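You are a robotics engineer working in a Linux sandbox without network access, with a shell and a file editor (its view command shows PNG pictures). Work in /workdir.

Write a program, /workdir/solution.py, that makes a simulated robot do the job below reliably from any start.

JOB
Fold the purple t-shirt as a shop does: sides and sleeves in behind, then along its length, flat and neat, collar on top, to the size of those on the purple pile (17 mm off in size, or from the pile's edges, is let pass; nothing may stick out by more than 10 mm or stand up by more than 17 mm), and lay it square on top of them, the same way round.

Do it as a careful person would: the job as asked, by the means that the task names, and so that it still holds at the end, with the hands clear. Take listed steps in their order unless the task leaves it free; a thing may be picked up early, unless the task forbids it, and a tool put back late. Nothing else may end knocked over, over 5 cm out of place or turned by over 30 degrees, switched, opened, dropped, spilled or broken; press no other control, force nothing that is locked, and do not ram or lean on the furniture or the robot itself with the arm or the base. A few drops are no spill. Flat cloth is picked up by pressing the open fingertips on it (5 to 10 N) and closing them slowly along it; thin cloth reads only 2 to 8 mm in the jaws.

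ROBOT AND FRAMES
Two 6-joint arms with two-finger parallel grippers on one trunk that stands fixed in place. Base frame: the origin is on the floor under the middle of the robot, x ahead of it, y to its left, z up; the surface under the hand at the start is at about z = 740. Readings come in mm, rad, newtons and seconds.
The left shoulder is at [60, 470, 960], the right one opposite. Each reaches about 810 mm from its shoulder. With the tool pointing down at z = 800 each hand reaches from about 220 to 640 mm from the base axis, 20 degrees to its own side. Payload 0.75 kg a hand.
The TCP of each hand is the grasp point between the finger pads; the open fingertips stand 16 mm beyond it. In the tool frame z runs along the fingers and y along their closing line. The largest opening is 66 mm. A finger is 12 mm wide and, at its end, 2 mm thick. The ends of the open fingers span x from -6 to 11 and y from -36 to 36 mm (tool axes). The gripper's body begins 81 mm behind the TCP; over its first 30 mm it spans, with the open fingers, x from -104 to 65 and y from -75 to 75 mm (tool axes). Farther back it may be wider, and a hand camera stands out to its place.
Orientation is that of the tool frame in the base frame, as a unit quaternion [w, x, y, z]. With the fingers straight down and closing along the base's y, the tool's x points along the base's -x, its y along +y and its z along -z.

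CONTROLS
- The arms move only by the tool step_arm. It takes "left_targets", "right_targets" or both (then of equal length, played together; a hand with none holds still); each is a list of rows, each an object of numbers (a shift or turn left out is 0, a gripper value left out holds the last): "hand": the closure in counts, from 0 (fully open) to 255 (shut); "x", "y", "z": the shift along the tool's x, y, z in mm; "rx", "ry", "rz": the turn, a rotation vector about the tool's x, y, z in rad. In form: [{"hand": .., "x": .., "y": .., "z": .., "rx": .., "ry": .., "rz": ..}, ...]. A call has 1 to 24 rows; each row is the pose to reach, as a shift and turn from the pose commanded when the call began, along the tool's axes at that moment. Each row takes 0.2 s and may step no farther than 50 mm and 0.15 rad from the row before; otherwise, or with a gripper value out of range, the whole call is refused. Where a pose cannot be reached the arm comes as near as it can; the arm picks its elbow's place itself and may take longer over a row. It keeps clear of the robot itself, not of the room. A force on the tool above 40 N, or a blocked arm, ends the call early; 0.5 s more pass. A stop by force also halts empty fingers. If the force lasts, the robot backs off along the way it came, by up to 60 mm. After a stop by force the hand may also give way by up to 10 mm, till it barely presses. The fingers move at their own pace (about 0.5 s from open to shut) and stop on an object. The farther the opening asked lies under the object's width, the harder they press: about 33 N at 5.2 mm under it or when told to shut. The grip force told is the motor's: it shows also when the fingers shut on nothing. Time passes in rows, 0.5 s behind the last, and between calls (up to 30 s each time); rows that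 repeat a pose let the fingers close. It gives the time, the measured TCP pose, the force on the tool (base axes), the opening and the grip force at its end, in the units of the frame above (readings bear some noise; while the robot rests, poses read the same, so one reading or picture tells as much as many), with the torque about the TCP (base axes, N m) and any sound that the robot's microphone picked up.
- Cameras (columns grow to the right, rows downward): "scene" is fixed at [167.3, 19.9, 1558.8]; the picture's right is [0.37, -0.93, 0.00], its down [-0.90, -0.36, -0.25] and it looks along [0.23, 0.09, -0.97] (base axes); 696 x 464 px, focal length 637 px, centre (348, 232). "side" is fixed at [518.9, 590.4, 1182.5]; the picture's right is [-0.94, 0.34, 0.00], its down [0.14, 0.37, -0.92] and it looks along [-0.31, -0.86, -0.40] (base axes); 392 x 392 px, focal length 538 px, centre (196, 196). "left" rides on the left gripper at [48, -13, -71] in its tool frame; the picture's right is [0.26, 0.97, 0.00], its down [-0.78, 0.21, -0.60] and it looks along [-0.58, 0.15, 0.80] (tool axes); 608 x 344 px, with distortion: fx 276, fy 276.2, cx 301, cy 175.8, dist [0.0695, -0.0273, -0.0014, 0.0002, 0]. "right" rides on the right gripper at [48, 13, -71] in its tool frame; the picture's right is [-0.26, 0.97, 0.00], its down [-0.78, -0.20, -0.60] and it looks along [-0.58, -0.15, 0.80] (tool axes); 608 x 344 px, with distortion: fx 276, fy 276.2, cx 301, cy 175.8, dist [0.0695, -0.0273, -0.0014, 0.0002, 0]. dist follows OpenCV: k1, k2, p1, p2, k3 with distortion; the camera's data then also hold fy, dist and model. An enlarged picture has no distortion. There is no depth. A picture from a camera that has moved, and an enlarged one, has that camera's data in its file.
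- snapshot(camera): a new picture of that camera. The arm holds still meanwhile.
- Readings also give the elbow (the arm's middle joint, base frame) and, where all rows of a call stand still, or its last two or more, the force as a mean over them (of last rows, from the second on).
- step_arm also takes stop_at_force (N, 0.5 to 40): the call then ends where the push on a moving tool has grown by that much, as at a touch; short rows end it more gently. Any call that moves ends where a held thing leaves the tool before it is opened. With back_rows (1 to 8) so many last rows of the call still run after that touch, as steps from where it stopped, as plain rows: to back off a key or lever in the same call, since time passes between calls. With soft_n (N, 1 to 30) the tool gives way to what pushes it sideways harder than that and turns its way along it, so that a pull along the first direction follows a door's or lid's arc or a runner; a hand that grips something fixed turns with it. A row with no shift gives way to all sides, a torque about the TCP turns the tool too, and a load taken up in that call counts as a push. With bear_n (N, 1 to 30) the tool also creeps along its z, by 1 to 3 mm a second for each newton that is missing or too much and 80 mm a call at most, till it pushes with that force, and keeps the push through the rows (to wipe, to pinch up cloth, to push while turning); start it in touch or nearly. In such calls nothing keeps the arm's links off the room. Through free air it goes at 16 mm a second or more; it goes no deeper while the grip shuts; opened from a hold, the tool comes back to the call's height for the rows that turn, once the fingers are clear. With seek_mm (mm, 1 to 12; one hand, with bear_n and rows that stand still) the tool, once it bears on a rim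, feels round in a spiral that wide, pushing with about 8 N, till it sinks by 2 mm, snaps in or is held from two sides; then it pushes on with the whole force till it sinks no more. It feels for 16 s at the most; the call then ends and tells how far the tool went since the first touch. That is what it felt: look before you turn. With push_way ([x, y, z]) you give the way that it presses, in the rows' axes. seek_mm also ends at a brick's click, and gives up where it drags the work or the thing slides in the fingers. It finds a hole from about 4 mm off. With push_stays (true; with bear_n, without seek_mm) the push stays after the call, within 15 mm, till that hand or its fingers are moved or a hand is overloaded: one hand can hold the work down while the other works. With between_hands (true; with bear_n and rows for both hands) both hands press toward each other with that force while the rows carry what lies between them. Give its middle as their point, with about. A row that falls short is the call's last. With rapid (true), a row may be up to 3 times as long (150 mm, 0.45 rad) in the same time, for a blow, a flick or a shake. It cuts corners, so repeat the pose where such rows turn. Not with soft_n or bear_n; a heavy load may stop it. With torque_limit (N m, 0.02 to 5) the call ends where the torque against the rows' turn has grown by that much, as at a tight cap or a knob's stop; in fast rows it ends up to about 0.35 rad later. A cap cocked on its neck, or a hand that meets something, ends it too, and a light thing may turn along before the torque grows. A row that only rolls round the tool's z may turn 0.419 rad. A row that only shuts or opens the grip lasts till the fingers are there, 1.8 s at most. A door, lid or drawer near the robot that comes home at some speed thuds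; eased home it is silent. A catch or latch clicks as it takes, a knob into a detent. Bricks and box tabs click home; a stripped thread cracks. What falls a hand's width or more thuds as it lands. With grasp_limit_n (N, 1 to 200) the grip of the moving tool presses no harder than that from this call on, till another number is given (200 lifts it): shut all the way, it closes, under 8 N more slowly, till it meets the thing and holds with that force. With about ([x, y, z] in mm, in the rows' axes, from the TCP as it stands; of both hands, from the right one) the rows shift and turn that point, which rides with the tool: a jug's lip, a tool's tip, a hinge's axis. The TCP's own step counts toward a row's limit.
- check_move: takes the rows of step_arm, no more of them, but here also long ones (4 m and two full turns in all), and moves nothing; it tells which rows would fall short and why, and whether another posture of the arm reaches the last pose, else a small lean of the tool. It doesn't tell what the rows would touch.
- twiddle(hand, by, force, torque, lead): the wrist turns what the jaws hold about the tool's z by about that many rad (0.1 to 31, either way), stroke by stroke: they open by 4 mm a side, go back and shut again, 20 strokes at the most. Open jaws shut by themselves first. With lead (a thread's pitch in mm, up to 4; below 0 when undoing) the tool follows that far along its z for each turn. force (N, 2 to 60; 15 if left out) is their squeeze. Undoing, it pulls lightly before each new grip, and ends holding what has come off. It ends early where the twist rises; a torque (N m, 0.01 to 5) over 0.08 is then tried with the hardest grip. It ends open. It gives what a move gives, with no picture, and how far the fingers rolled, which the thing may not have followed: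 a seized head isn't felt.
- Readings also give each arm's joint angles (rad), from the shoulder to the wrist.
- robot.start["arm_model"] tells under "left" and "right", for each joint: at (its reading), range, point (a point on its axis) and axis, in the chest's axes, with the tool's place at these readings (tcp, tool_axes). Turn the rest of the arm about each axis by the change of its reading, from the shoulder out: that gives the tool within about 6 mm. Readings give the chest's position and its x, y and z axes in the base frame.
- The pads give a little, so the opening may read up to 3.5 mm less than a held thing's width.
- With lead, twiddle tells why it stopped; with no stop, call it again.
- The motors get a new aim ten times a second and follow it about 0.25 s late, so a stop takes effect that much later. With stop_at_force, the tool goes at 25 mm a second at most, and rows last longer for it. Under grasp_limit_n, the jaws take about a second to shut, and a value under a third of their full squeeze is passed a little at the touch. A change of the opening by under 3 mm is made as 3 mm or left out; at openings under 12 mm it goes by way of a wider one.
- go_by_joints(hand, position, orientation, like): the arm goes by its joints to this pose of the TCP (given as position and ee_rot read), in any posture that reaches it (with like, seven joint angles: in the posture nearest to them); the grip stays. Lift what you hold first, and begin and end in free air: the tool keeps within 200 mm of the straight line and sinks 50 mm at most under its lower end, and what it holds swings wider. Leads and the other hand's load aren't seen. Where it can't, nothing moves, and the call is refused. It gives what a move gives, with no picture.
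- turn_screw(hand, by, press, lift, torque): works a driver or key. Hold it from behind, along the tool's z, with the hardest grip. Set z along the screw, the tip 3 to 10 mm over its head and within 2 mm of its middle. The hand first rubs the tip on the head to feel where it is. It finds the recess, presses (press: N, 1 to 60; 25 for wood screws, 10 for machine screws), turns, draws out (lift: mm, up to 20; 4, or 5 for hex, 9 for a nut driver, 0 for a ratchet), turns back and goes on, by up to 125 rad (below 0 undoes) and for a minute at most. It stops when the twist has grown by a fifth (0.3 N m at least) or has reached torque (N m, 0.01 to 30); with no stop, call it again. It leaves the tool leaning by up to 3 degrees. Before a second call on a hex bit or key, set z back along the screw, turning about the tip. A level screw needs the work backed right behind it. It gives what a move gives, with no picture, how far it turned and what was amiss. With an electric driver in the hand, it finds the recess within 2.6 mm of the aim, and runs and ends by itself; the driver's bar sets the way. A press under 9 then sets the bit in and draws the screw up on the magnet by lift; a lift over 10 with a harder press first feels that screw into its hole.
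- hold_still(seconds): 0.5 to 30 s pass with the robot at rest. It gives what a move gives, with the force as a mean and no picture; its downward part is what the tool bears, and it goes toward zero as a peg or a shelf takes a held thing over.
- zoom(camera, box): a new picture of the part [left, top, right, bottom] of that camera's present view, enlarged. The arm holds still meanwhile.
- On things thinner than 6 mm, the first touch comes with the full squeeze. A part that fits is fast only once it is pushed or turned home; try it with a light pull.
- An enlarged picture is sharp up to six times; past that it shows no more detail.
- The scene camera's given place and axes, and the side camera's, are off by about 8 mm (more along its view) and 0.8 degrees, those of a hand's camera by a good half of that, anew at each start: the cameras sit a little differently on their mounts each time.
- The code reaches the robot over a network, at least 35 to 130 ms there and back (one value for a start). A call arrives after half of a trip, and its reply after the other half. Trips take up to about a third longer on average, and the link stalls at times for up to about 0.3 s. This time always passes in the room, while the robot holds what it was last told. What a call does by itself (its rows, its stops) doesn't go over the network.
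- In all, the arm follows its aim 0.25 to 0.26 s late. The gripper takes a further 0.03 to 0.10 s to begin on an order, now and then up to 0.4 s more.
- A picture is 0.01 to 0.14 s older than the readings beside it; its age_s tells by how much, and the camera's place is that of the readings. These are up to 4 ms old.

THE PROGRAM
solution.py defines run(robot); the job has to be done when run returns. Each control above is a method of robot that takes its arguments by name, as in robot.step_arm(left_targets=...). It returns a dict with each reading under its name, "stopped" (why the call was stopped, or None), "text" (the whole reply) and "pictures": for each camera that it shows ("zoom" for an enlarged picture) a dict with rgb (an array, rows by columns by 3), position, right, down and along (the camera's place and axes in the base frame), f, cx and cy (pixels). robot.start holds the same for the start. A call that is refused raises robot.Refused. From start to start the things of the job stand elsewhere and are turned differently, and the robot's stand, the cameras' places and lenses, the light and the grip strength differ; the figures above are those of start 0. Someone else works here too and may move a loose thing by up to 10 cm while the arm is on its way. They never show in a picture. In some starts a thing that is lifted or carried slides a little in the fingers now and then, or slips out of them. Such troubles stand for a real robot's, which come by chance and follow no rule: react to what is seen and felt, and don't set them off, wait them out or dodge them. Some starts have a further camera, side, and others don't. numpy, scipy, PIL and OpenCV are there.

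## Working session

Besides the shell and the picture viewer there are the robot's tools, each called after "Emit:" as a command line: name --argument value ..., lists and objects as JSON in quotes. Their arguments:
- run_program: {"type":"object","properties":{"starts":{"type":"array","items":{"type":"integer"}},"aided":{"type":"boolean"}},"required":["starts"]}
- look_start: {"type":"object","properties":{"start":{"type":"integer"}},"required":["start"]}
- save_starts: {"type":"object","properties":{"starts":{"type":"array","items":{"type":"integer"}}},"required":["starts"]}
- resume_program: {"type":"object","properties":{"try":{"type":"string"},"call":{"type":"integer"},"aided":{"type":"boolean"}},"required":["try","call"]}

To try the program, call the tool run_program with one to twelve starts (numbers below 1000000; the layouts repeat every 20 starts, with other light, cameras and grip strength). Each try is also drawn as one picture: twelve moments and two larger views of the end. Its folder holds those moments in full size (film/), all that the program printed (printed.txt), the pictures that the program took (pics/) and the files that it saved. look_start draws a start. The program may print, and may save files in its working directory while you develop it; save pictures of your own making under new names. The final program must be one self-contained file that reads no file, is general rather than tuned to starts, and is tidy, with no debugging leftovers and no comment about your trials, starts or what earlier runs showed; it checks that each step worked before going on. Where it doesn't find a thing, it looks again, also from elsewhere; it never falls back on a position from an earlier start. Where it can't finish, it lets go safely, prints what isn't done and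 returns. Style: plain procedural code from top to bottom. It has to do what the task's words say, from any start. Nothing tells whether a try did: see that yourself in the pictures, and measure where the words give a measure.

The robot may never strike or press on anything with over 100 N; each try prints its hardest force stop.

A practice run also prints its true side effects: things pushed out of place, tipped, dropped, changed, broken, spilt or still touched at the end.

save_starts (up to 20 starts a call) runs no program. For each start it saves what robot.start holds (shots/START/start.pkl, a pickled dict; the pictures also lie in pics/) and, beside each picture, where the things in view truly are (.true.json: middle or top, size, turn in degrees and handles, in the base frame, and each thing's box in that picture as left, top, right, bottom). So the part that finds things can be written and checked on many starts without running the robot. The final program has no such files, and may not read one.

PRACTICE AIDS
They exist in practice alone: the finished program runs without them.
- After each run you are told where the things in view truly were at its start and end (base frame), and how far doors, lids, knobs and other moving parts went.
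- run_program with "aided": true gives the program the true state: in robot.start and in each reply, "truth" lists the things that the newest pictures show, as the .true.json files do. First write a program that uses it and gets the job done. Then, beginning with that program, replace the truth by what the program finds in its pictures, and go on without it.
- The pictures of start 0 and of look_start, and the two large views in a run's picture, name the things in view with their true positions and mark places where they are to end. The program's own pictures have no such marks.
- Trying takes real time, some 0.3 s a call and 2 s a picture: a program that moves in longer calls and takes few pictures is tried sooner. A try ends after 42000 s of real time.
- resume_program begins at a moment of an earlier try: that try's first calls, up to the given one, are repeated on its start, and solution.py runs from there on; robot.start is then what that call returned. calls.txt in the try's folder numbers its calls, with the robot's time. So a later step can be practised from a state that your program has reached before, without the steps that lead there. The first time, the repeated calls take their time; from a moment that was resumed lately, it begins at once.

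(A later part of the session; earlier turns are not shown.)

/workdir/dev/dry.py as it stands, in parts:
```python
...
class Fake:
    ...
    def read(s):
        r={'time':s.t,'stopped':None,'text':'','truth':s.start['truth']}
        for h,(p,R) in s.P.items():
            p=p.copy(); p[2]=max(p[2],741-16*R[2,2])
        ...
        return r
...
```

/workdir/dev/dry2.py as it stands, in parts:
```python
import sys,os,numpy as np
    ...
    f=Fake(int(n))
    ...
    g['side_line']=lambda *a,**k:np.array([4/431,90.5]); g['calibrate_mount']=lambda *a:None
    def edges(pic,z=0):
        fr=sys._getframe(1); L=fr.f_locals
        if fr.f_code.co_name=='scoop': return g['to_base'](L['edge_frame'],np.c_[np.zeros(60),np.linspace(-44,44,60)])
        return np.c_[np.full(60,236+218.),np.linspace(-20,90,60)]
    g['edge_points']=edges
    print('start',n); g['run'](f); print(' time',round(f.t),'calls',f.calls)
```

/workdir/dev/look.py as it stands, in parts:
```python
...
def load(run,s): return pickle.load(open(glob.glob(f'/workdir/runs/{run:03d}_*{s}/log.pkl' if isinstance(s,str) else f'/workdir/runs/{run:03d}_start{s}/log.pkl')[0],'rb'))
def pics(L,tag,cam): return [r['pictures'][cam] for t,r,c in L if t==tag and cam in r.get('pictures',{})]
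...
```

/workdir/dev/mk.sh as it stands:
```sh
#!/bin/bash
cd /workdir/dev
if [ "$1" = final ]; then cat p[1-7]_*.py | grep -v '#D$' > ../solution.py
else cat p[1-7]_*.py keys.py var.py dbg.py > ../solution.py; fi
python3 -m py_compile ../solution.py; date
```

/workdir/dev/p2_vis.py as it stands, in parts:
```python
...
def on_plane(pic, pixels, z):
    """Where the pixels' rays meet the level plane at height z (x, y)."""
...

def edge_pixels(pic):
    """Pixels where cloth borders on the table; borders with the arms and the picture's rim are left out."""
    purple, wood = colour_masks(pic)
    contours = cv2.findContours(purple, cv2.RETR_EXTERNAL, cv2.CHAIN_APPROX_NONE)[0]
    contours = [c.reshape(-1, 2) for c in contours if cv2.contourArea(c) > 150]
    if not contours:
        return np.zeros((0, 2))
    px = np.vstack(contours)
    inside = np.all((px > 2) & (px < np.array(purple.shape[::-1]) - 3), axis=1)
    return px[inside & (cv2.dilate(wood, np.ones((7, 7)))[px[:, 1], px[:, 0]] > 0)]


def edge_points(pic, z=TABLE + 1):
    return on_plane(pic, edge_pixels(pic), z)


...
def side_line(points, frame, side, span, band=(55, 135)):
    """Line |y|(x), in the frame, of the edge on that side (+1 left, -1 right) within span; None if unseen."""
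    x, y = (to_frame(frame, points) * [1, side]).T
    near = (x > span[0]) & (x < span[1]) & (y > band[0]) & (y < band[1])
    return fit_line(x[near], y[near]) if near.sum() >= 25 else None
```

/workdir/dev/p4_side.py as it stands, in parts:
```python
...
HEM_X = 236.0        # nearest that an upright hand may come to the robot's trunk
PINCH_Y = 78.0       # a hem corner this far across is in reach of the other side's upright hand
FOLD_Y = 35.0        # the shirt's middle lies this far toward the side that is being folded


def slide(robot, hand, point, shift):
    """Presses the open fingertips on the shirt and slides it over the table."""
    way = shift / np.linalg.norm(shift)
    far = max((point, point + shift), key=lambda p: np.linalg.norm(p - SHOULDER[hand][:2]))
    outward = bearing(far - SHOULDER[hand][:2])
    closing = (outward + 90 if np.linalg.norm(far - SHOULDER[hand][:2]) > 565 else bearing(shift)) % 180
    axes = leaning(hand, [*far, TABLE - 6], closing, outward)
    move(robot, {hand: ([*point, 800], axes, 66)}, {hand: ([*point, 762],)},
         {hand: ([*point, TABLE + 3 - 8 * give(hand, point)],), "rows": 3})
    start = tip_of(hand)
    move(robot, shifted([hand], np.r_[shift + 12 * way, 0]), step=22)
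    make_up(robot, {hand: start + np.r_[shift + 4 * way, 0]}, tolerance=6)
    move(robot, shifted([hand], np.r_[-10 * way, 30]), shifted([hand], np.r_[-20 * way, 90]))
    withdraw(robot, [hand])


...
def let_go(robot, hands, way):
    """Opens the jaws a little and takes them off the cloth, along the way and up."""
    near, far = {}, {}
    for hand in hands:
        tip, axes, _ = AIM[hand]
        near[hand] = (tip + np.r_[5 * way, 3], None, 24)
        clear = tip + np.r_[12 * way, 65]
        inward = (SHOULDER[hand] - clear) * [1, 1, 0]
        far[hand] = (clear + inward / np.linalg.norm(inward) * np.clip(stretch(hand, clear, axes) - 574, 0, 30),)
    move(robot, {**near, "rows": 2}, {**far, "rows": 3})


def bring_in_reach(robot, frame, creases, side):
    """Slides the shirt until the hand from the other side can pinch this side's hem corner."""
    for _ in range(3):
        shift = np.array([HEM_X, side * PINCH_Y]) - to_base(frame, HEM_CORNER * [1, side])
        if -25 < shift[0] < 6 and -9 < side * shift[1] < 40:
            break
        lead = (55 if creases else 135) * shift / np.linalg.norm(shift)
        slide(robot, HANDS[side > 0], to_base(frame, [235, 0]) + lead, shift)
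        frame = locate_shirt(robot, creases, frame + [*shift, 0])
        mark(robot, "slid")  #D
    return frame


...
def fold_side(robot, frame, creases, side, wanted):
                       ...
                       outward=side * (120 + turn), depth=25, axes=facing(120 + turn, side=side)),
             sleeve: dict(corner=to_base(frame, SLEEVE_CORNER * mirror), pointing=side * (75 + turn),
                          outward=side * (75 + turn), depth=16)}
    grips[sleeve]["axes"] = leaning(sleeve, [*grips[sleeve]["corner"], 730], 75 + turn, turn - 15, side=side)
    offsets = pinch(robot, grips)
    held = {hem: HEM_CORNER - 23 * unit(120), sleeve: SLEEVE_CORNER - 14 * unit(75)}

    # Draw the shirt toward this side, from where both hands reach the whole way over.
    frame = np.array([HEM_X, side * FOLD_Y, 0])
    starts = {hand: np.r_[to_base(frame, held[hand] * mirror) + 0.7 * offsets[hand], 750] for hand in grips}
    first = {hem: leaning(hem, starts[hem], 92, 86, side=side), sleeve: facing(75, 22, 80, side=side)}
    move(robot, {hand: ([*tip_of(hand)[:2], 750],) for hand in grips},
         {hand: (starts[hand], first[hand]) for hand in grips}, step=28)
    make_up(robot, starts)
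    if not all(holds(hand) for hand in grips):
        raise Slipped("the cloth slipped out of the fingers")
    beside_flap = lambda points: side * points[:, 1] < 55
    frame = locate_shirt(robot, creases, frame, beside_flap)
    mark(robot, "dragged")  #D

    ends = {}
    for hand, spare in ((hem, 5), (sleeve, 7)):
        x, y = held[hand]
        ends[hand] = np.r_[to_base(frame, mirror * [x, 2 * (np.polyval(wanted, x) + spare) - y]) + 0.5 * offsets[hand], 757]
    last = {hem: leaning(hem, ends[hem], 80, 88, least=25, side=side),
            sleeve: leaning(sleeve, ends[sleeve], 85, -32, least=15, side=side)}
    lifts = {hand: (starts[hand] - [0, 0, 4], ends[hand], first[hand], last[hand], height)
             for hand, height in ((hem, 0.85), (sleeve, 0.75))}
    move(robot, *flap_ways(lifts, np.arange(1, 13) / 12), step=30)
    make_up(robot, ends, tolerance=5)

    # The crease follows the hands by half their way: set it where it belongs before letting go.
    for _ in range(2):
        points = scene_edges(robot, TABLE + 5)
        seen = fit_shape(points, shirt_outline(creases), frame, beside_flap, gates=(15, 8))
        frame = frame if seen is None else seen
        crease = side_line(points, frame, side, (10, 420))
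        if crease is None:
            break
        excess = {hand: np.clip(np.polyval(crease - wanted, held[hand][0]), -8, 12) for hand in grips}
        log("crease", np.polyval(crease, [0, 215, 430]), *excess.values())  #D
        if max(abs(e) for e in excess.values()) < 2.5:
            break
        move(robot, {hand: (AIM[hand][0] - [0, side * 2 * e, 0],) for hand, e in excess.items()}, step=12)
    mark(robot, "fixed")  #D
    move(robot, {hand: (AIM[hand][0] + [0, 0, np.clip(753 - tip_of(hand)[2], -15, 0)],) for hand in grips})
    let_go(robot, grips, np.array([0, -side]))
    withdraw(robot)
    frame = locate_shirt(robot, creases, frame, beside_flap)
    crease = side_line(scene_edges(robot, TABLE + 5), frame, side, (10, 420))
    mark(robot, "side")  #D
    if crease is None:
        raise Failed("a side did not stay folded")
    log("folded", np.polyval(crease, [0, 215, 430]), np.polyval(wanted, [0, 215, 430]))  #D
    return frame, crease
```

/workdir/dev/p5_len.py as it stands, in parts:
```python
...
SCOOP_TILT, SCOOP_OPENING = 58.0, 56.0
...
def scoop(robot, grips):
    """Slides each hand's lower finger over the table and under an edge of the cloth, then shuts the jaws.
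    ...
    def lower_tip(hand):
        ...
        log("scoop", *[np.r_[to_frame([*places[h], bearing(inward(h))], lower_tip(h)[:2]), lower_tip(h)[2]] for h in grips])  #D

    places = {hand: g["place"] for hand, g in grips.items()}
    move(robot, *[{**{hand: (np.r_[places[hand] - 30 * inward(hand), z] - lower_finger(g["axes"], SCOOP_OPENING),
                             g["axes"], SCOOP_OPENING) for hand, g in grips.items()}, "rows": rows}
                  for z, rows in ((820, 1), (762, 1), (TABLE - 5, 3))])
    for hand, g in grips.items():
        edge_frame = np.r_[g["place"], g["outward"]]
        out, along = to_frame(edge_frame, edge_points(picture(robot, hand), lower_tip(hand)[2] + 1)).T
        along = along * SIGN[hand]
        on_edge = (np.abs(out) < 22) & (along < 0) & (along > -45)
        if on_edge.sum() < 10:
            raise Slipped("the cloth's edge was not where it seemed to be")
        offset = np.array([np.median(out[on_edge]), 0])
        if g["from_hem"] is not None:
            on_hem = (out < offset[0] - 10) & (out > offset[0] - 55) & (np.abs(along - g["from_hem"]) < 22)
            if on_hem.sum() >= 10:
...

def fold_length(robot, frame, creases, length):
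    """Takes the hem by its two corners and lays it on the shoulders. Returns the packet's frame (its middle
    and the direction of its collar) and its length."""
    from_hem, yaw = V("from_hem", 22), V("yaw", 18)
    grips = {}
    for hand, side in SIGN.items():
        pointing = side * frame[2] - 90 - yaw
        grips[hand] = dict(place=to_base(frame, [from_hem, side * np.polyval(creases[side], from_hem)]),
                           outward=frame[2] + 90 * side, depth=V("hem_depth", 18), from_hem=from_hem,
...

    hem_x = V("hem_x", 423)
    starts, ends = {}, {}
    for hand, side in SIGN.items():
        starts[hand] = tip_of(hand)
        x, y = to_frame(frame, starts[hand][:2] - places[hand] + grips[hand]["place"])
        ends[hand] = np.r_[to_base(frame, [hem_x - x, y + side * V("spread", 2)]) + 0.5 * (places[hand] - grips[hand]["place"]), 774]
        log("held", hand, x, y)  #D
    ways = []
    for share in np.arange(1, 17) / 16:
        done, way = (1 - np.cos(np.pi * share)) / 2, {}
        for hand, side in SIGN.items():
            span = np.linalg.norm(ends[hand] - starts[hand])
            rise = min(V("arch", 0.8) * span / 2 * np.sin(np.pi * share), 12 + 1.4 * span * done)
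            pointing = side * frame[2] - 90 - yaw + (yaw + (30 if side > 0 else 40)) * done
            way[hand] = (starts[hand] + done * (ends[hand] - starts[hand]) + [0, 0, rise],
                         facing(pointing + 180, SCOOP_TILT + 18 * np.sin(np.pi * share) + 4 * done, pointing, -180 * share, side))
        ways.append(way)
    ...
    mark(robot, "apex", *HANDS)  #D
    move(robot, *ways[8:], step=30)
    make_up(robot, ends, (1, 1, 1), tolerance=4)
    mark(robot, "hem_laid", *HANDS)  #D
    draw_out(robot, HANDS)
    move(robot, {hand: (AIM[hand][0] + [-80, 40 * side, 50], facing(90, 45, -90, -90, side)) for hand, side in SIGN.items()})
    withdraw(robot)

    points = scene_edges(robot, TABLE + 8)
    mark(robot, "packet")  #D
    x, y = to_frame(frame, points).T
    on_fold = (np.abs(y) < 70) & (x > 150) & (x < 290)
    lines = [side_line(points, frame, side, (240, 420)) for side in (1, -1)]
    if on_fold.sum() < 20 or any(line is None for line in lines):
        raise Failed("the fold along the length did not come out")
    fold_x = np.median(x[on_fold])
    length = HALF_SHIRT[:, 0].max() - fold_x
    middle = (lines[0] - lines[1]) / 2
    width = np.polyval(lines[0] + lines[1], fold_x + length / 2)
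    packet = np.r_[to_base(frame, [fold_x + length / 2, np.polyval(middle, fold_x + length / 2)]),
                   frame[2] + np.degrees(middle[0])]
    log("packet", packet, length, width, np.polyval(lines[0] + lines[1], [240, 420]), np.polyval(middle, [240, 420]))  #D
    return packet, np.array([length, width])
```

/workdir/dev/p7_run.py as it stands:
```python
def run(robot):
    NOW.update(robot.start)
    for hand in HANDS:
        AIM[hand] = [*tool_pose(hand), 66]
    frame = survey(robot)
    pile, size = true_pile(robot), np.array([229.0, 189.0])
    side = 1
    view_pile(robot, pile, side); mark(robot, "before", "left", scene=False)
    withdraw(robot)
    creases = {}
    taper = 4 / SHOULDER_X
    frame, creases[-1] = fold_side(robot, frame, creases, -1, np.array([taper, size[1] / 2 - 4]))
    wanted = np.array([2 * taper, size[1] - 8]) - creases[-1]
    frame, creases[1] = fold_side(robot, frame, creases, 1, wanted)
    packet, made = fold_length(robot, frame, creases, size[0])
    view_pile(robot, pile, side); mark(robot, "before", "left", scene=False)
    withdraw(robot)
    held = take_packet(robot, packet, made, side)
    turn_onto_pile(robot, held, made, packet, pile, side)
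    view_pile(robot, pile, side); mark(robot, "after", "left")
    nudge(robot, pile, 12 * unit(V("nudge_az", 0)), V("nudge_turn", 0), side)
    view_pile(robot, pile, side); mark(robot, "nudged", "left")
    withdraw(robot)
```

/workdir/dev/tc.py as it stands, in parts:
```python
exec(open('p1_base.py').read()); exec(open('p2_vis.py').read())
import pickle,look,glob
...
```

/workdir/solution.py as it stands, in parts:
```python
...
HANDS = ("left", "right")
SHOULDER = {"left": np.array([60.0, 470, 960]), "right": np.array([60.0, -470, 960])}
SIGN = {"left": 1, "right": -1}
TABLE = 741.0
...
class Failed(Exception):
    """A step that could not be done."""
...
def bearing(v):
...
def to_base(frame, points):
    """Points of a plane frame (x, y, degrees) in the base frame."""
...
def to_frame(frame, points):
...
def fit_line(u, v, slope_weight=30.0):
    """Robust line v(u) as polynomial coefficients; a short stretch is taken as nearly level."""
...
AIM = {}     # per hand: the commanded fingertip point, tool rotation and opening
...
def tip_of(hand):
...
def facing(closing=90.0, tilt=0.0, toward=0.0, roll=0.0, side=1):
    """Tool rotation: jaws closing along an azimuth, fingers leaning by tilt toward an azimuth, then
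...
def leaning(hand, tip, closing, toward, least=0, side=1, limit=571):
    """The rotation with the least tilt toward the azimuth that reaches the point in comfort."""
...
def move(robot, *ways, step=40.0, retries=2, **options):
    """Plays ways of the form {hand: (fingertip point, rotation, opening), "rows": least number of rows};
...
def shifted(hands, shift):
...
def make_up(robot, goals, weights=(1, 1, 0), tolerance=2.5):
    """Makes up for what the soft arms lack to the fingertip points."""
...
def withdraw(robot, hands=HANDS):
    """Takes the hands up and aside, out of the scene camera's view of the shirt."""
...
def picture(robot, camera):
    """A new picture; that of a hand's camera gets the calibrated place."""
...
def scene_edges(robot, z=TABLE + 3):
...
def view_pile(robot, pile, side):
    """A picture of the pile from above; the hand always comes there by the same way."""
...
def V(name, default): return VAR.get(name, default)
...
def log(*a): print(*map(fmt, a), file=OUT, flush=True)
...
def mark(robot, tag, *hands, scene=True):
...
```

View /workdir/pics/m.png

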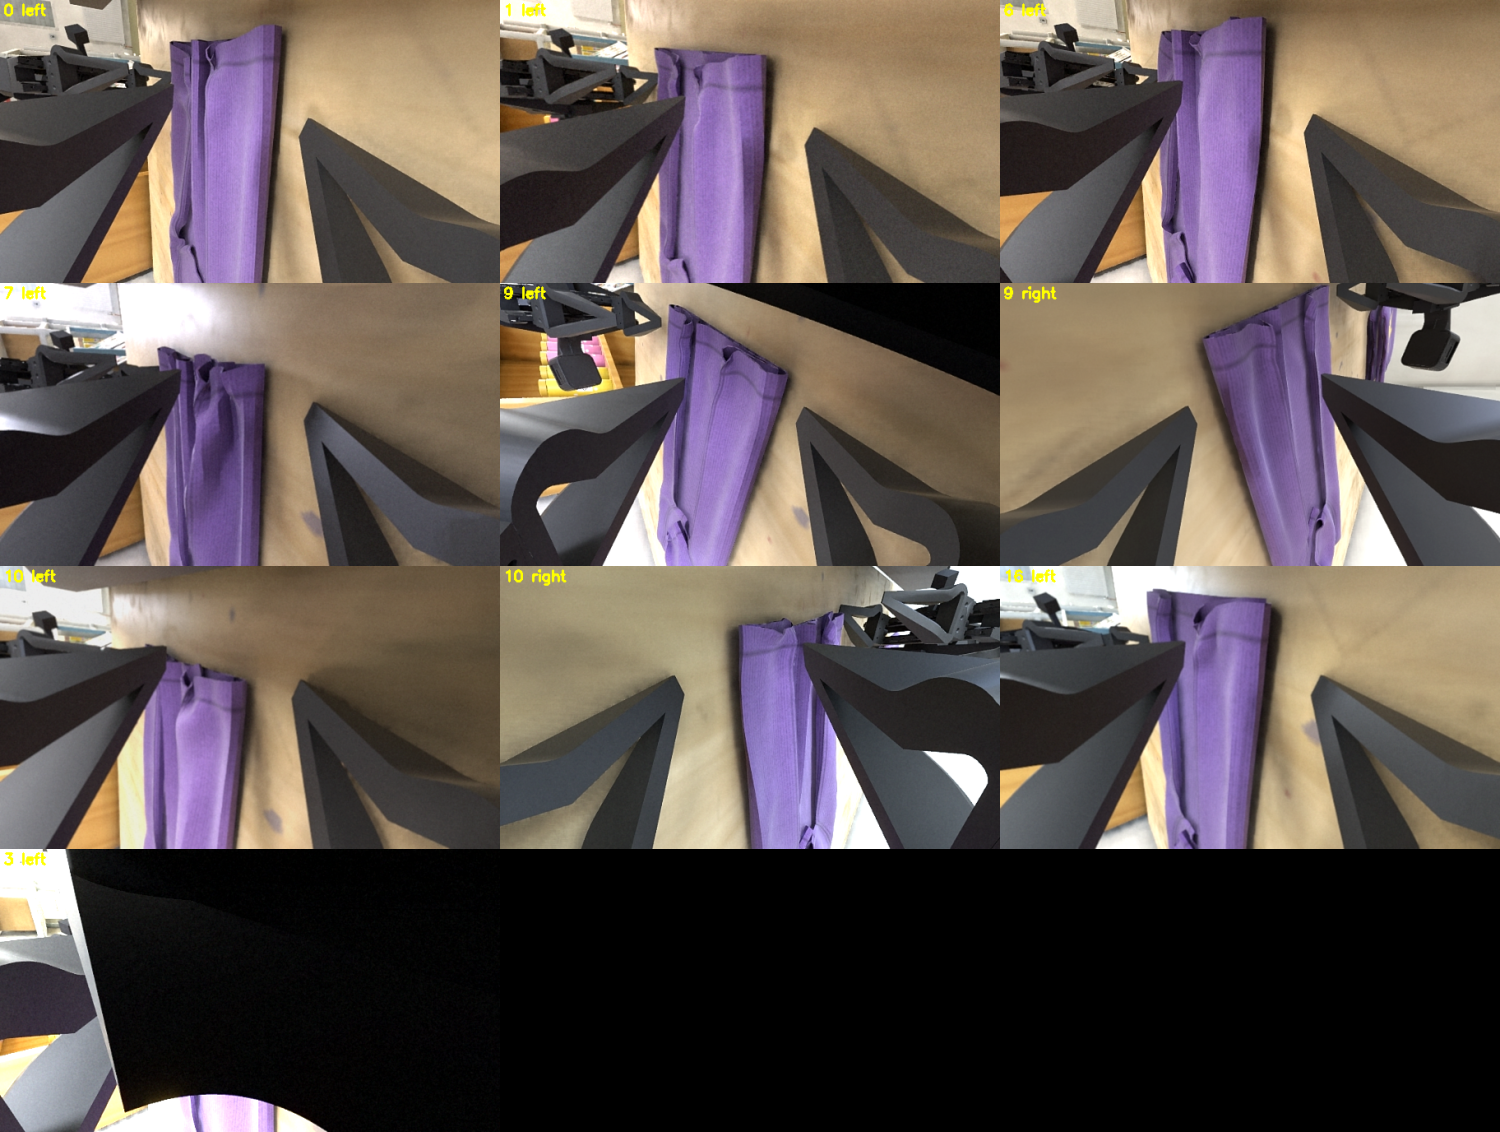

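```bash
cd /workdir/dev
python3 - <<'E'
s=open('p2_vis.py').read() if 'def edge_pixels' in open('p2_vis.py').read() else None
print(s is not None)
s=s.replace('''def edge_pixels(pic):
    """Pixels where cloth borders on the table; borders with the arms and the picture's rim are left out."""''','''def edge_pixels(pic, shadow=3):
    """Pixels where cloth borders on the table, or on a shadow so many pixels wide;
    borders with the arms and the picture's rim are left out."""''')
s=s.replace("np.ones((7, 7)))[px","np.ones((2 * shadow + 1,) * 2))[px")
s=s.replace('''def edge_points(pic, z=TABLE + 1):
    return on_plane(pic, edge_pixels(pic), z)''','''def edge_points(pic, z=TABLE + 1, shadow=3):
    return on_plane(pic, edge_pixels(pic, shadow), z)''')
s=s.replace('''    return fit_line(x[near], y[near]) if near.sum() >= 25 else None
''','''    return fit_line(x[near], y[near]) if near.sum() >= 25 else None


def middle_line(points, frame, span):
    """The frame moved onto the middle between the two side edges, and the half width as a line; None if unseen."""
    for band in ((55, 135), (70, 118)):
        left, right = (side_line(points, frame, side, span, band) for side in (1, -1))
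        if left is None or right is None:
            return None
        slope, offset = (left - right) / 2
        frame = np.r_[to_base(frame, [0, offset]), frame[2] + np.degrees(slope)]
    return frame, (left + right) / 2


def end_of(points, frame, span, across, percentile=50):
    """Place along the frame's x of the edge within span, judged where |y| is within across; None if unseen."""
    x, y = to_frame(frame, points).T
    near = (x > span[0]) & (x < span[1]) & (np.abs(y) >= across[0]) & (np.abs(y) < across[1])
    return np.percentile(x[near], percentile) if near.sum() >= 12 else None
''')
open('p2_vis.py','w').write(s)

s=open('p4_side.py').read()
s=s.replace('''PINCH_Y = 78.0       # a hem corner this far across is in reach of the other side's upright hand
FOLD_Y = 35.0        # the shirt's middle lies this far toward the side that is being folded
''','''PINCH_Y = 76.0       # a hem corner this far across is in reach of the other side's upright hand
FOLD_Y = {-1: -35.0, 1: 20.0}   # where the shirt's middle lies while that side is folded
''')
s=s.replace('''def slide(robot, hand, point, shift):
    """Presses the open fingertips on the shirt and slides it over the table."""''','''def slide(robot, hand, point, shift, closing):
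    """Presses the open fingertips on the shirt and slides it over the table."""''')
s=s.replace('''    closing = (outward + 90 if np.linalg.norm(far - SHOULDER[hand][:2]) > 565 else bearing(shift)) % 180
    axes = leaning(hand, [*far, TABLE - 6], closing, outward)
''','''    if np.linalg.norm(far - SHOULDER[hand][:2]) > 565:
        closing = outward + 90
    axes = leaning(hand, [*far, TABLE - 6], closing % 180, outward)
''')
s=s.replace('''np.r_[shift + 12 * way, 0]), step=22)
    make_up(robot, {hand: start + np.r_[shift + 4 * way, 0]}, tolerance=6)
    move(robot, shifted([hand], np.r_[-10 * way, 30]), shifted([hand], np.r_[-20 * way, 90]))
''','''np.r_[shift + 18 * way, 0]), step=22)
    make_up(robot, {hand: start + np.r_[shift + 3 * way, 0]}, tolerance=7)
    move(robot, shifted([hand], np.r_[-12 * way, 30]), shifted([hand], np.r_[-20 * way, 90]))
''')
s=s.replace('''        near[hand] = (tip + np.r_[5 * way, 3], None, 24)
        clear = tip + np.r_[12 * way, 65]
''','''        near[hand] = (tip + np.r_[3 * way, 12], None, 24)
        clear = tip + np.r_[12 * way, 80]
''')
s=s.replace('''        if -25 < shift[0] < 6 and -9 < side * shift[1] < 40:
            break
        lead = (55 if creases else 135) * shift / np.linalg.norm(shift)
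        slide(robot, HANDS[side > 0], to_base(frame, [235, 0]) + lead, shift)
''','''        if -25 < shift[0] < 10 and -9 < side * shift[1] < 40:
            break
        if creases:
            slide(robot, HANDS[side > 0], to_base(frame, [V("slide_x", 222), V("slide_y", 35) * side]), shift - [4, 8 * side], 90)
        else:
            slide(robot, HANDS[side > 0], to_base(frame, [235, 0]) + 135 * shift / np.linalg.norm(shift), shift, bearing(shift))
''')
s=s.replace("frame = np.array([HEM_X, side * FOLD_Y, 0])","frame = np.array([HEM_X, FOLD_Y[side], 0])")
s=s.replace('''    for hand, spare in ((hem, 5), (sleeve, 7)):''','''    for hand, spare, z in ((hem, V("hem_spare", 1), 759), (sleeve, V("sleeve_spare", 10), 764 if creases else 760)):''')
s=s.replace("+ 0.5 * offsets[hand], 757]","+ 0.5 * offsets[hand], z]")
a=s.index("    make_up(robot, ends, tolerance=5)")
b=s.index("    let_go(robot, grips")
s=s[:a]+'''
    # The crease follows the hands by half their way: where it lies too far out, draw it in before letting go.
    crease = side_line(scene_edges(robot, TABLE + 5), frame, side, (10, 420))
    if crease is not None:
        excess = {hand: min(np.polyval(crease - wanted, held[hand][0]), 10) for hand in grips}
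        log("crease", np.polyval(crease, [0, 215, 430]), *excess.values())  #D
        further = {hand: (AIM[hand][0] + [0, -side * 1.6 * e, 7 * (hand == hem)],) for hand, e in excess.items() if e > V("loop", 4)}
        if further:
            move(robot, further, step=12)
    mark(robot, "fixed")  #D
'''+s[b:]
open('p4_side.py','w').write(s)

s=open('p5_len.py').read()
s=s.replace("edge_points(picture(robot, hand), lower_tip(hand)[2] + 1)","edge_points(picture(robot, hand), lower_tip(hand)[2] + 2, 25)")
a=s.index("def fold_length")
b=s.index("    ways = []\n    for share in np.arange(1, 17)")
s=s[:a]+'''def fold_length(robot, frame):
    """Takes the hem by its two corners and lays it on the collar. Returns the packet's frame (its middle
    and the direction of its collar) and its size."""
    points = scene_edges(robot, TABLE + 5)
    frame, half = middle_line(points, frame, (30, 400))
    hem, collar = end_of(points, frame, (-40, 50), (0, 75)), end_of(points, frame, (410, 490), (0, 75), 92)
    log("strip", frame, np.polyval(half, [0, 215, 430]) * 2, hem, collar)  #D
    from_hem, yaw = V("from_hem", 34), V("yaw", 18)
    grips = {}
    for hand, side in SIGN.items():
        pointing = side * frame[2] - 90 - yaw
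        grips[hand] = dict(place=to_base(frame, [hem + from_hem, side * np.polyval(half, from_hem)]),
                           outward=frame[2] + 90 * side, depth=V("hem_depth", 18), from_hem=from_hem,
                           axes=facing(pointing + 180, SCOOP_TILT, pointing, side=side))
    places = scoop(robot, grips)

    starts, ends = {}, {}
    for hand, side in SIGN.items():
        starts[hand] = tip_of(hand)
        offset = places[hand] - grips[hand]["place"]
        x, y = to_frame(frame, starts[hand][:2] - offset)
        ends[hand] = np.r_[to_base(frame, [collar - V("short", 3) - (x - hem), y + side * V("spread", 2)]) + offset * [0, 0.5], V("end_z", 776)]
        log("held", hand, x - hem, y, offset, ends[hand])  #D
'''+s[b:]
a=s.index("    points = scene_edges(robot, TABLE + 8)")
s=s[:a]+'''    points = scene_edges(robot, TABLE + 8)
    mark(robot, "packet")  #D
    seen = middle_line(points, frame, (hem + 245, hem + 415))
    fold = end_of(points, frame, (hem + 160, hem + 290), (0, 70))
    if seen is None or fold is None:
        raise Failed("the fold along the length did not come out")
    frame, half = seen
    middle = (fold + collar) / 2
    log("packet", frame, fold, collar - fold, 2 * np.polyval(half, [240, 420]))  #D
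    return np.r_[to_base(frame, [middle, 0]), frame[2]], np.array([collar - fold, 2 * np.polyval(half, middle)])
'''
open('p5_len.py','w').write(s)
s=open('p7_run.py').read()
s=s.replace("fold_length(robot, frame, creases, size[0])","fold_length(robot, frame)")
s=s.replace("np.array([taper, size[1] / 2 - 4])","np.array([taper, size[1] / 2 - 5])").replace("size[1] - 8])","size[1] - 10])")
s=s.replace('''    view_pile(robot, pile, side); mark(robot, "before", "left", scene=False)
    withdraw(robot)
    creases''','''    creases''')
open('p7_run.py','w').write(s)
s=open('dry2.py').read()
s=s.replace("def edges(pic,z=0):","def edges(pic,z=0,sh=0):")
s=s.replace("    g['edge_points']=edges","    g['edge_points']=edges; g['end_of']=lambda p,f,span,*a:{-40:5,410:452}.get(span[0],228)")
open('dry2.py','w').write(s)
E
cat > var.py <<'E'
VARIANTS = {0: {}, 1: dict(pin=0, nudge_az=90, loop=99), 3: dict(hem_depth=26, nudge_az=180, slide_y=-42, slide_x=235), 6: dict(arch=0.7, nudge_az=-90, depth=18, from_hem=24),
            7: dict(hem_depth=24, arch=0.9, nudge_turn=6, drag=45, loop=99), 16: dict(hem_depth=14, depth=36, lay_tilt=70, nudge_az=90),
            9: dict(from_hem=44, drag=8, nudge_az=-90, nudge_z=-3, loop=99), 10: dict(spread=7, pin=0, nudge_turn=-6, nudge_z=6)}
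E
./mk.sh; python3 dry2.py 0 9 6 2>&1 | tail -40
cat > /tmp/a.py <<'E'
import sys; sys.path.insert(0,'/workdir/dev')
from look import load,pics
import numpy as np
g={}; exec(open('/workdir/solution.py').read(),g)
for s in (0,1,6,7,9,10,16):
    L=load(13,s)
    for h in ('left','right'):
        P=pics(L,'scoop',h)
        if not P: continue
        g['NOW'].update([r for t,r,c in L if t=='move'][-1])
        tip,ax=g['tool_pose'](h); low=tip+g['lower_finger'](ax,56)
        pts=g['edge_points'](P[-1],low[2]+2,25)
        fr=np.r_[low[:2],90*g['SIGN'][h]]
        o,a=g['to_frame'](fr,pts).T; a=a*g['SIGN'][h]
        m=(o>-70)&(o<0)&(np.abs(a)<40)
        print(s,h,m.sum(),np.percentile(o[m],[10,30,50,70,90]).round())
E
python3 /tmp/a.py
```

```text
True
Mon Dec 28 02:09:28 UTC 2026
start 0
  call 12 run>fold_side>pinch left to [240. -70. 728.] err 0 jmargin 0.17 wrist 569 q6 1.19 clear -4
  call 25 run>fold_side>pinch right to [240.  70. 728.] err 0 jmargin 0.17 wrist 569 q6 1.19 clear -4
  call 27 run>fold_side left to [578. 258. 750.] err 0 jmargin 0.11 wrist 582 q6 1.08 clear 69
  call 37 run>fold_length>draw_out right to [665. -36. 787.] err 0 jmargin 0.01 wrist 566 q6 0.29 clear 17
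 time 128 calls 59
start 9
  call 12 run>fold_side>pinch left to [240. -70. 728.] err 0 jmargin 0.17 wrist 569 q6 1.19 clear -4
  call 25 run>fold_side>pinch right to [240.  70. 728.] err 0 jmargin 0.17 wrist 569 q6 1.19 clear -4
  call 27 run>fold_side left to [578. 258. 750.] err 0 jmargin 0.11 wrist 582 q6 1.08 clear 69
 time 128 calls 59
start 6
  call 12 run>fold_side>pinch left to [240. -70. 728.] err 0 jmargin 0.17 wrist 569 q6 1.19 clear -4
  call 25 run>fold_side>pinch right to [240.  70. 728.] err 0 jmargin 0.17 wrist 569 q6 1.19 clear -4
  call 27 run>fold_side left to [578. 258. 750.] err 0 jmargin 0.11 wrist 582 q6 1.08 clear 69
  call 36 run>fold_length right to [671. -41. 776.] err 0 jmargin 0.00 wrist 571 q6 0.31 clear 13
  call 37 run>fold_length>draw_out left to [674.  76. 787.] err 0 jmargin 0.02 wrist 572 q6 0.56 clear 17
  call 37 run>fold_length>draw_out right to [675. -36. 787.] err 4 jmargin 0.00 wrist 575 q6 0.30 clear 17
 time 126 calls 59
0 left 196 [-27. -26. -25. -24. -23.]
1 left 185 [-53. -37. -34. -29. -25.]
6 left 176 [-41. -38. -35. -32. -30.]
7 left 151 [-56. -36. -34. -30. -26.]
9 left 168 [-55. -30. -20. -18. -16.]
9 right 213 [-51. -27. -24. -22. -20.]
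10 left 78 [-63. -50. -49. -48. -48.]
10 right 171 [-54. -41. -39. -39. -38.]
16 left 210 [-51. -35. -34. -32. -32.]
```

Emit:
run_program --starts '[0,1,3,6,7,9,10,16]' --aided true

```text
start 0: the program ran to its end; ended at 67 s after 66 calls; force stops 0; side effects: none; picture: runs/014_start0/film.png
truly, at the start (base frame, mm): purple t-shirt middle [431.0, 20.0, 742.0], its own corners (two of the hem, then the upper outer ends) [[200.0, -147.0, 742.0], [200.0, 186.0, 742.0], [546.0, 272.0, 743.0], [546.0, -232.0, 743.0]], the middle of its top edge [634.0, 20.0, 742.0], 100% lying open; folded purple t-shirt middle [380.0, 494.0, 771.0], turned -59.0 degrees; folded purple t-shirt middle [392.0, 489.0, 750.0], turned -62.0 degrees
truly, at the end (base frame, mm): purple t-shirt middle [482.0, -60.0, 747.0], its own corners (two of the hem, then the upper outer ends) [[281.0, -98.0, 752.0], [319.0, 95.0, 742.0], [512.0, 149.0, 742.0], [564.0, -31.0, 756.0]], the middle of its top edge [667.0, -64.0, 742.0], 68% lying open; folded purple t-shirt middle [392.0, 489.0, 750.0], turned -62.0 degrees; folded purple t-shirt middle [380.0, 494.0, 771.0], turned -59.0 degrees
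SHORT 66.4 ['fold_side', 'pinch']
FAILED a corner of the shirt was not where it seemed to be

start 1: the program ran to its end; ended at 67 s after 67 calls; force stops 0; side effects: none; picture: runs/014_start1/film.png
truly, at the start (base frame, mm): purple t-shirt middle [431.0, 20.0, 742.0], its own corners (two of the hem, then the upper outer ends) [[200.0, -147.0, 742.0], [200.0, 186.0, 742.0], [546.0, 272.0, 743.0], [546.0, -232.0, 743.0]], the middle of its top edge [634.0, 20.0, 742.0], 100% lying open; folded purple t-shirt middle [449.0, 488.0, 771.0], turned -88.0 degrees; folded purple t-shirt middle [460.0, 482.0, 750.0], turned -90.0 degrees
truly, at the end (base frame, mm): purple t-shirt middle [486.0, -52.0, 745.0], its own corners (two of the hem, then the upper outer ends) [[276.0, -119.0, 753.0], [275.0, 86.0, 742.0], [563.0, 167.0, 741.0], [580.0, -22.0, 757.0]], the middle of its top edge [682.0, -70.0, 742.0], 75% lying open; folded purple t-shirt middle [460.0, 482.0, 750.0], turned -90.0 degrees; folded purple t-shirt middle [449.0, 488.0, 771.0], turned -88.0 degrees
FAILED a corner of the shirt was not where it seemed to be

start 3: the program crashed; ended at 71 s after 69 calls; force stops 0; side effects: none; picture: runs/014_start3/film.png
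truly, at the start (base frame, mm): purple t-shirt middle [431.0, 20.0, 742.0], its own corners (two of the hem, then the upper outer ends) [[200.0, -147.0, 742.0], [200.0, 186.0, 742.0], [546.0, 272.0, 743.0], [546.0, -232.0, 743.0]], the middle of its top edge [634.0, 20.0, 742.0], 100% lying open; folded purple t-shirt middle [357.0, 418.0, 771.0], turned -108.0 degrees; confetti tube middle [570.0, -474.0, 845.0], turned -95.0 degrees; folded purple t-shirt middle [363.0, 409.0, 750.0], turned -111.0 degrees
truly, at the end (base frame, mm): purple t-shirt middle [437.0, 21.0, 749.0], its own corners (two of the hem, then the upper outer ends) [[214.0, -19.0, 754.0], [214.0, 66.0, 769.0], [547.0, -23.0, 759.0], [532.0, 45.0, 761.0]], the middle of its top edge [640.0, 18.0, 742.0], 50% lying open; folded purple t-shirt middle [357.0, 418.0, 771.0], turned -108.0 degrees; folded purple t-shirt middle [363.0, 409.0, 750.0], turned -111.0 degrees; confetti tube middle [570.0, -474.0, 845.0], turned -95.0 degrees; confetti tube middle [575.0, -557.0, 845.0], turned -88.0 degrees
Traceback (most recent call last):
  File "solution.py", line 861, in run
    try: _run(Wrap(robot))
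         ~~~~^^^^^^^^^^^^^
  File "solution.py", line 803, in run
    packet, made = fold_length(robot, frame)
                   ~~~~~~~~~~~^^^^^^^^^^^^^^
  File "solution.py", line 678, in fold_length
    grips[hand] = dict(place=to_base(frame, [hem + from_hem, side * np.polyval(half, from_hem)]),
                                             ~~~~^~~~~~~~~~
TypeError: unsupported operand type(s) for +: 'NoneType' and 'int'

start 6: the program ran to its end; ended at 61 s after 59 calls; force stops 0; side effects: none; picture: runs/014_start6/film.png
truly, at the start (base frame, mm): purple t-shirt middle [431.0, 20.0, 742.0], its own corners (two of the hem, then the upper outer ends) [[200.0, -147.0, 742.0], [200.0, 186.0, 742.0], [546.0, 272.0, 743.0], [546.0, -232.0, 743.0]], the middle of its top edge [634.0, 20.0, 742.0], 100% lying open; folded purple t-shirt middle [321.0, 401.0, 771.0], turned -94.0 degrees; folded purple t-shirt middle [331.0, 388.0, 750.0], turned -97.0 degrees; confetti tube middle [570.0, -474.0, 845.0], turned -95.0 degrees
truly, at the end (base frame, mm): purple t-shirt middle [467.0, -67.0, 746.0], its own corners (two of the hem, then the upper outer ends) [[248.0, -116.0, 763.0], [275.0, 91.0, 742.0], [541.0, 145.0, 742.0], [570.0, -51.0, 759.0]], the middle of its top edge [663.0, -89.0, 742.0], 74% lying open; folded purple t-shirt middle [331.0, 388.0, 750.0], turned -97.0 degrees; folded purple t-shirt middle [321.0, 401.0, 771.0], turned -94.0 degrees
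FAILED a corner of the shirt was not where it seemed to be

start 7: the program ran to its end; ended at 66 s after 67 calls; force stops 0; side effects: none; picture: runs/014_start7/film.png
truly, at the start (base frame, mm): purple t-shirt middle [431.0, 20.0, 742.0], its own corners (two of the hem, then the upper outer ends) [[200.0, -147.0, 742.0], [200.0, 186.0, 742.0], [546.0, 272.0, 743.0], [546.0, -232.0, 743.0]], the middle of its top edge [634.0, 20.0, 742.0], 100% lying open; confetti tube middle [570.0, -474.0, 845.0], turned -95.0 degrees; folded purple t-shirt middle [378.0, 486.0, 771.0], turned -71.0 degrees
truly, at the end (base frame, mm): purple t-shirt middle [503.0, -33.0, 747.0], its own corners (two of the hem, then the upper outer ends) [[299.0, -72.0, 764.0], [375.0, 116.0, 742.0], [523.0, 176.0, 742.0], [581.0, -1.0, 766.0]], the middle of its top edge [686.0, -27.0, 742.0], 65% lying open; folded purple t-shirt middle [391.0, 485.0, 750.0], turned -73.0 degrees; folded purple t-shirt middle [378.0, 486.0, 771.0], turned -71.0 degrees
SHORT 66.1 ['fold_side', 'pinch']
FAILED a corner of the shirt was not where it seemed to be

start 9: the program ran to its end; ended at 68 s after 59 calls; force stops 0; side effects: none; picture: runs/014_start9/film.png
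truly, at the start (base frame, mm): purple t-shirt middle [431.0, 20.0, 742.0], its own corners (two of the hem, then the upper outer ends) [[200.0, -147.0, 742.0], [200.0, 186.0, 742.0], [546.0, 272.0, 743.0], [546.0, -232.0, 743.0]], the middle of its top edge [634.0, 20.0, 742.0], 100% lying open; folded purple t-shirt middle [361.0, 522.0, 771.0], turned -75.0 degrees; folded purple t-shirt middle [374.0, 524.0, 750.0], turned -77.0 degrees; confetti tube middle [570.0, -474.0, 845.0], turned -95.0 degrees
truly, at the end (base frame, mm): purple t-shirt middle [479.0, -68.0, 746.0], its own corners (two of the hem, then the upper outer ends) [[269.0, -112.0, 751.0], [316.0, 84.0, 742.0], [517.0, 139.0, 741.0], [564.0, -38.0, 761.0]], the middle of its top edge [667.0, -73.0, 742.0], 68% lying open; folded purple t-shirt middle [374.0, 524.0, 750.0], turned -77.0 degrees; folded purple t-shirt middle [361.0, 522.0, 771.0], turned -75.0 degrees
SHORT 67.9 ['fold_side', 'pinch']
FAILED a corner of the shirt was not where it seemed to be

start 10: the program ran to its end; ended at 68 s after 60 calls; force stops 0; side effects: none; picture: runs/014_start10/film.png
truly, at the start (base frame, mm): purple t-shirt middle [431.0, 20.0, 742.0], its own corners (two of the hem, then the upper outer ends) [[200.0, -147.0, 742.0], [200.0, 186.0, 742.0], [546.0, 272.0, 743.0], [546.0, -232.0, 743.0]], the middle of its top edge [634.0, 20.0, 742.0], 100% lying open; folded purple t-shirt middle [385.0, 513.0, 771.0], turned -82.0 degrees; folded purple t-shirt middle [399.0, 512.0, 750.0], turned -85.0 degrees; bubble tub middle [568.0, -467.0, 1172.0], turned -89.0 degrees
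truly, at the end (base frame, mm): purple t-shirt middle [499.0, -30.0, 745.0], its own corners (two of the hem, then the upper outer ends) [[290.0, -91.0, 756.0], [312.0, 106.0, 742.0], [549.0, 190.0, 741.0], [581.0, 6.0, 758.0]], the middle of its top edge [691.0, -34.0, 742.0], 71% lying open; folded purple t-shirt middle [399.0, 512.0, 750.0], turned -85.0 degrees; folded purple t-shirt middle [385.0, 513.0, 771.0], turned -82.0 degrees
FAILED a corner of the shirt was not where it seemed to be

start 16: the program ran to its end; ended at 22 s after 23 calls; force stops 0; side effects: none; picture: runs/014_start16/film.png
truly, at the start (base frame, mm): purple t-shirt middle [431.0, 20.0, 742.0], its own corners (two of the hem, then the upper outer ends) [[200.0, -147.0, 742.0], [200.0, 186.0, 742.0], [546.0, 272.0, 743.0], [546.0, -232.0, 743.0]], the middle of its top edge [634.0, 20.0, 742.0], 100% lying open; folded purple t-shirt middle [376.0, 406.0, 771.0], turned -72.0 degrees; folded purple t-shirt middle [389.0, 406.0, 750.0], turned -75.0 degrees
truly, at the end (base frame, mm): purple t-shirt middle [507.0, 109.0, 742.0], its own corners (two of the hem, then the upper outer ends) [[276.0, -56.0, 742.0], [279.0, 276.0, 742.0], [625.0, 359.0, 742.0], [616.0, -144.0, 742.0]], the middle of its top edge [707.0, 107.0, 742.0], 100% lying open; party game box middle [585.0, -493.0, 515.0], turned -91.0 degrees
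FAILED a corner of the shirt was not where it seemed to be
```

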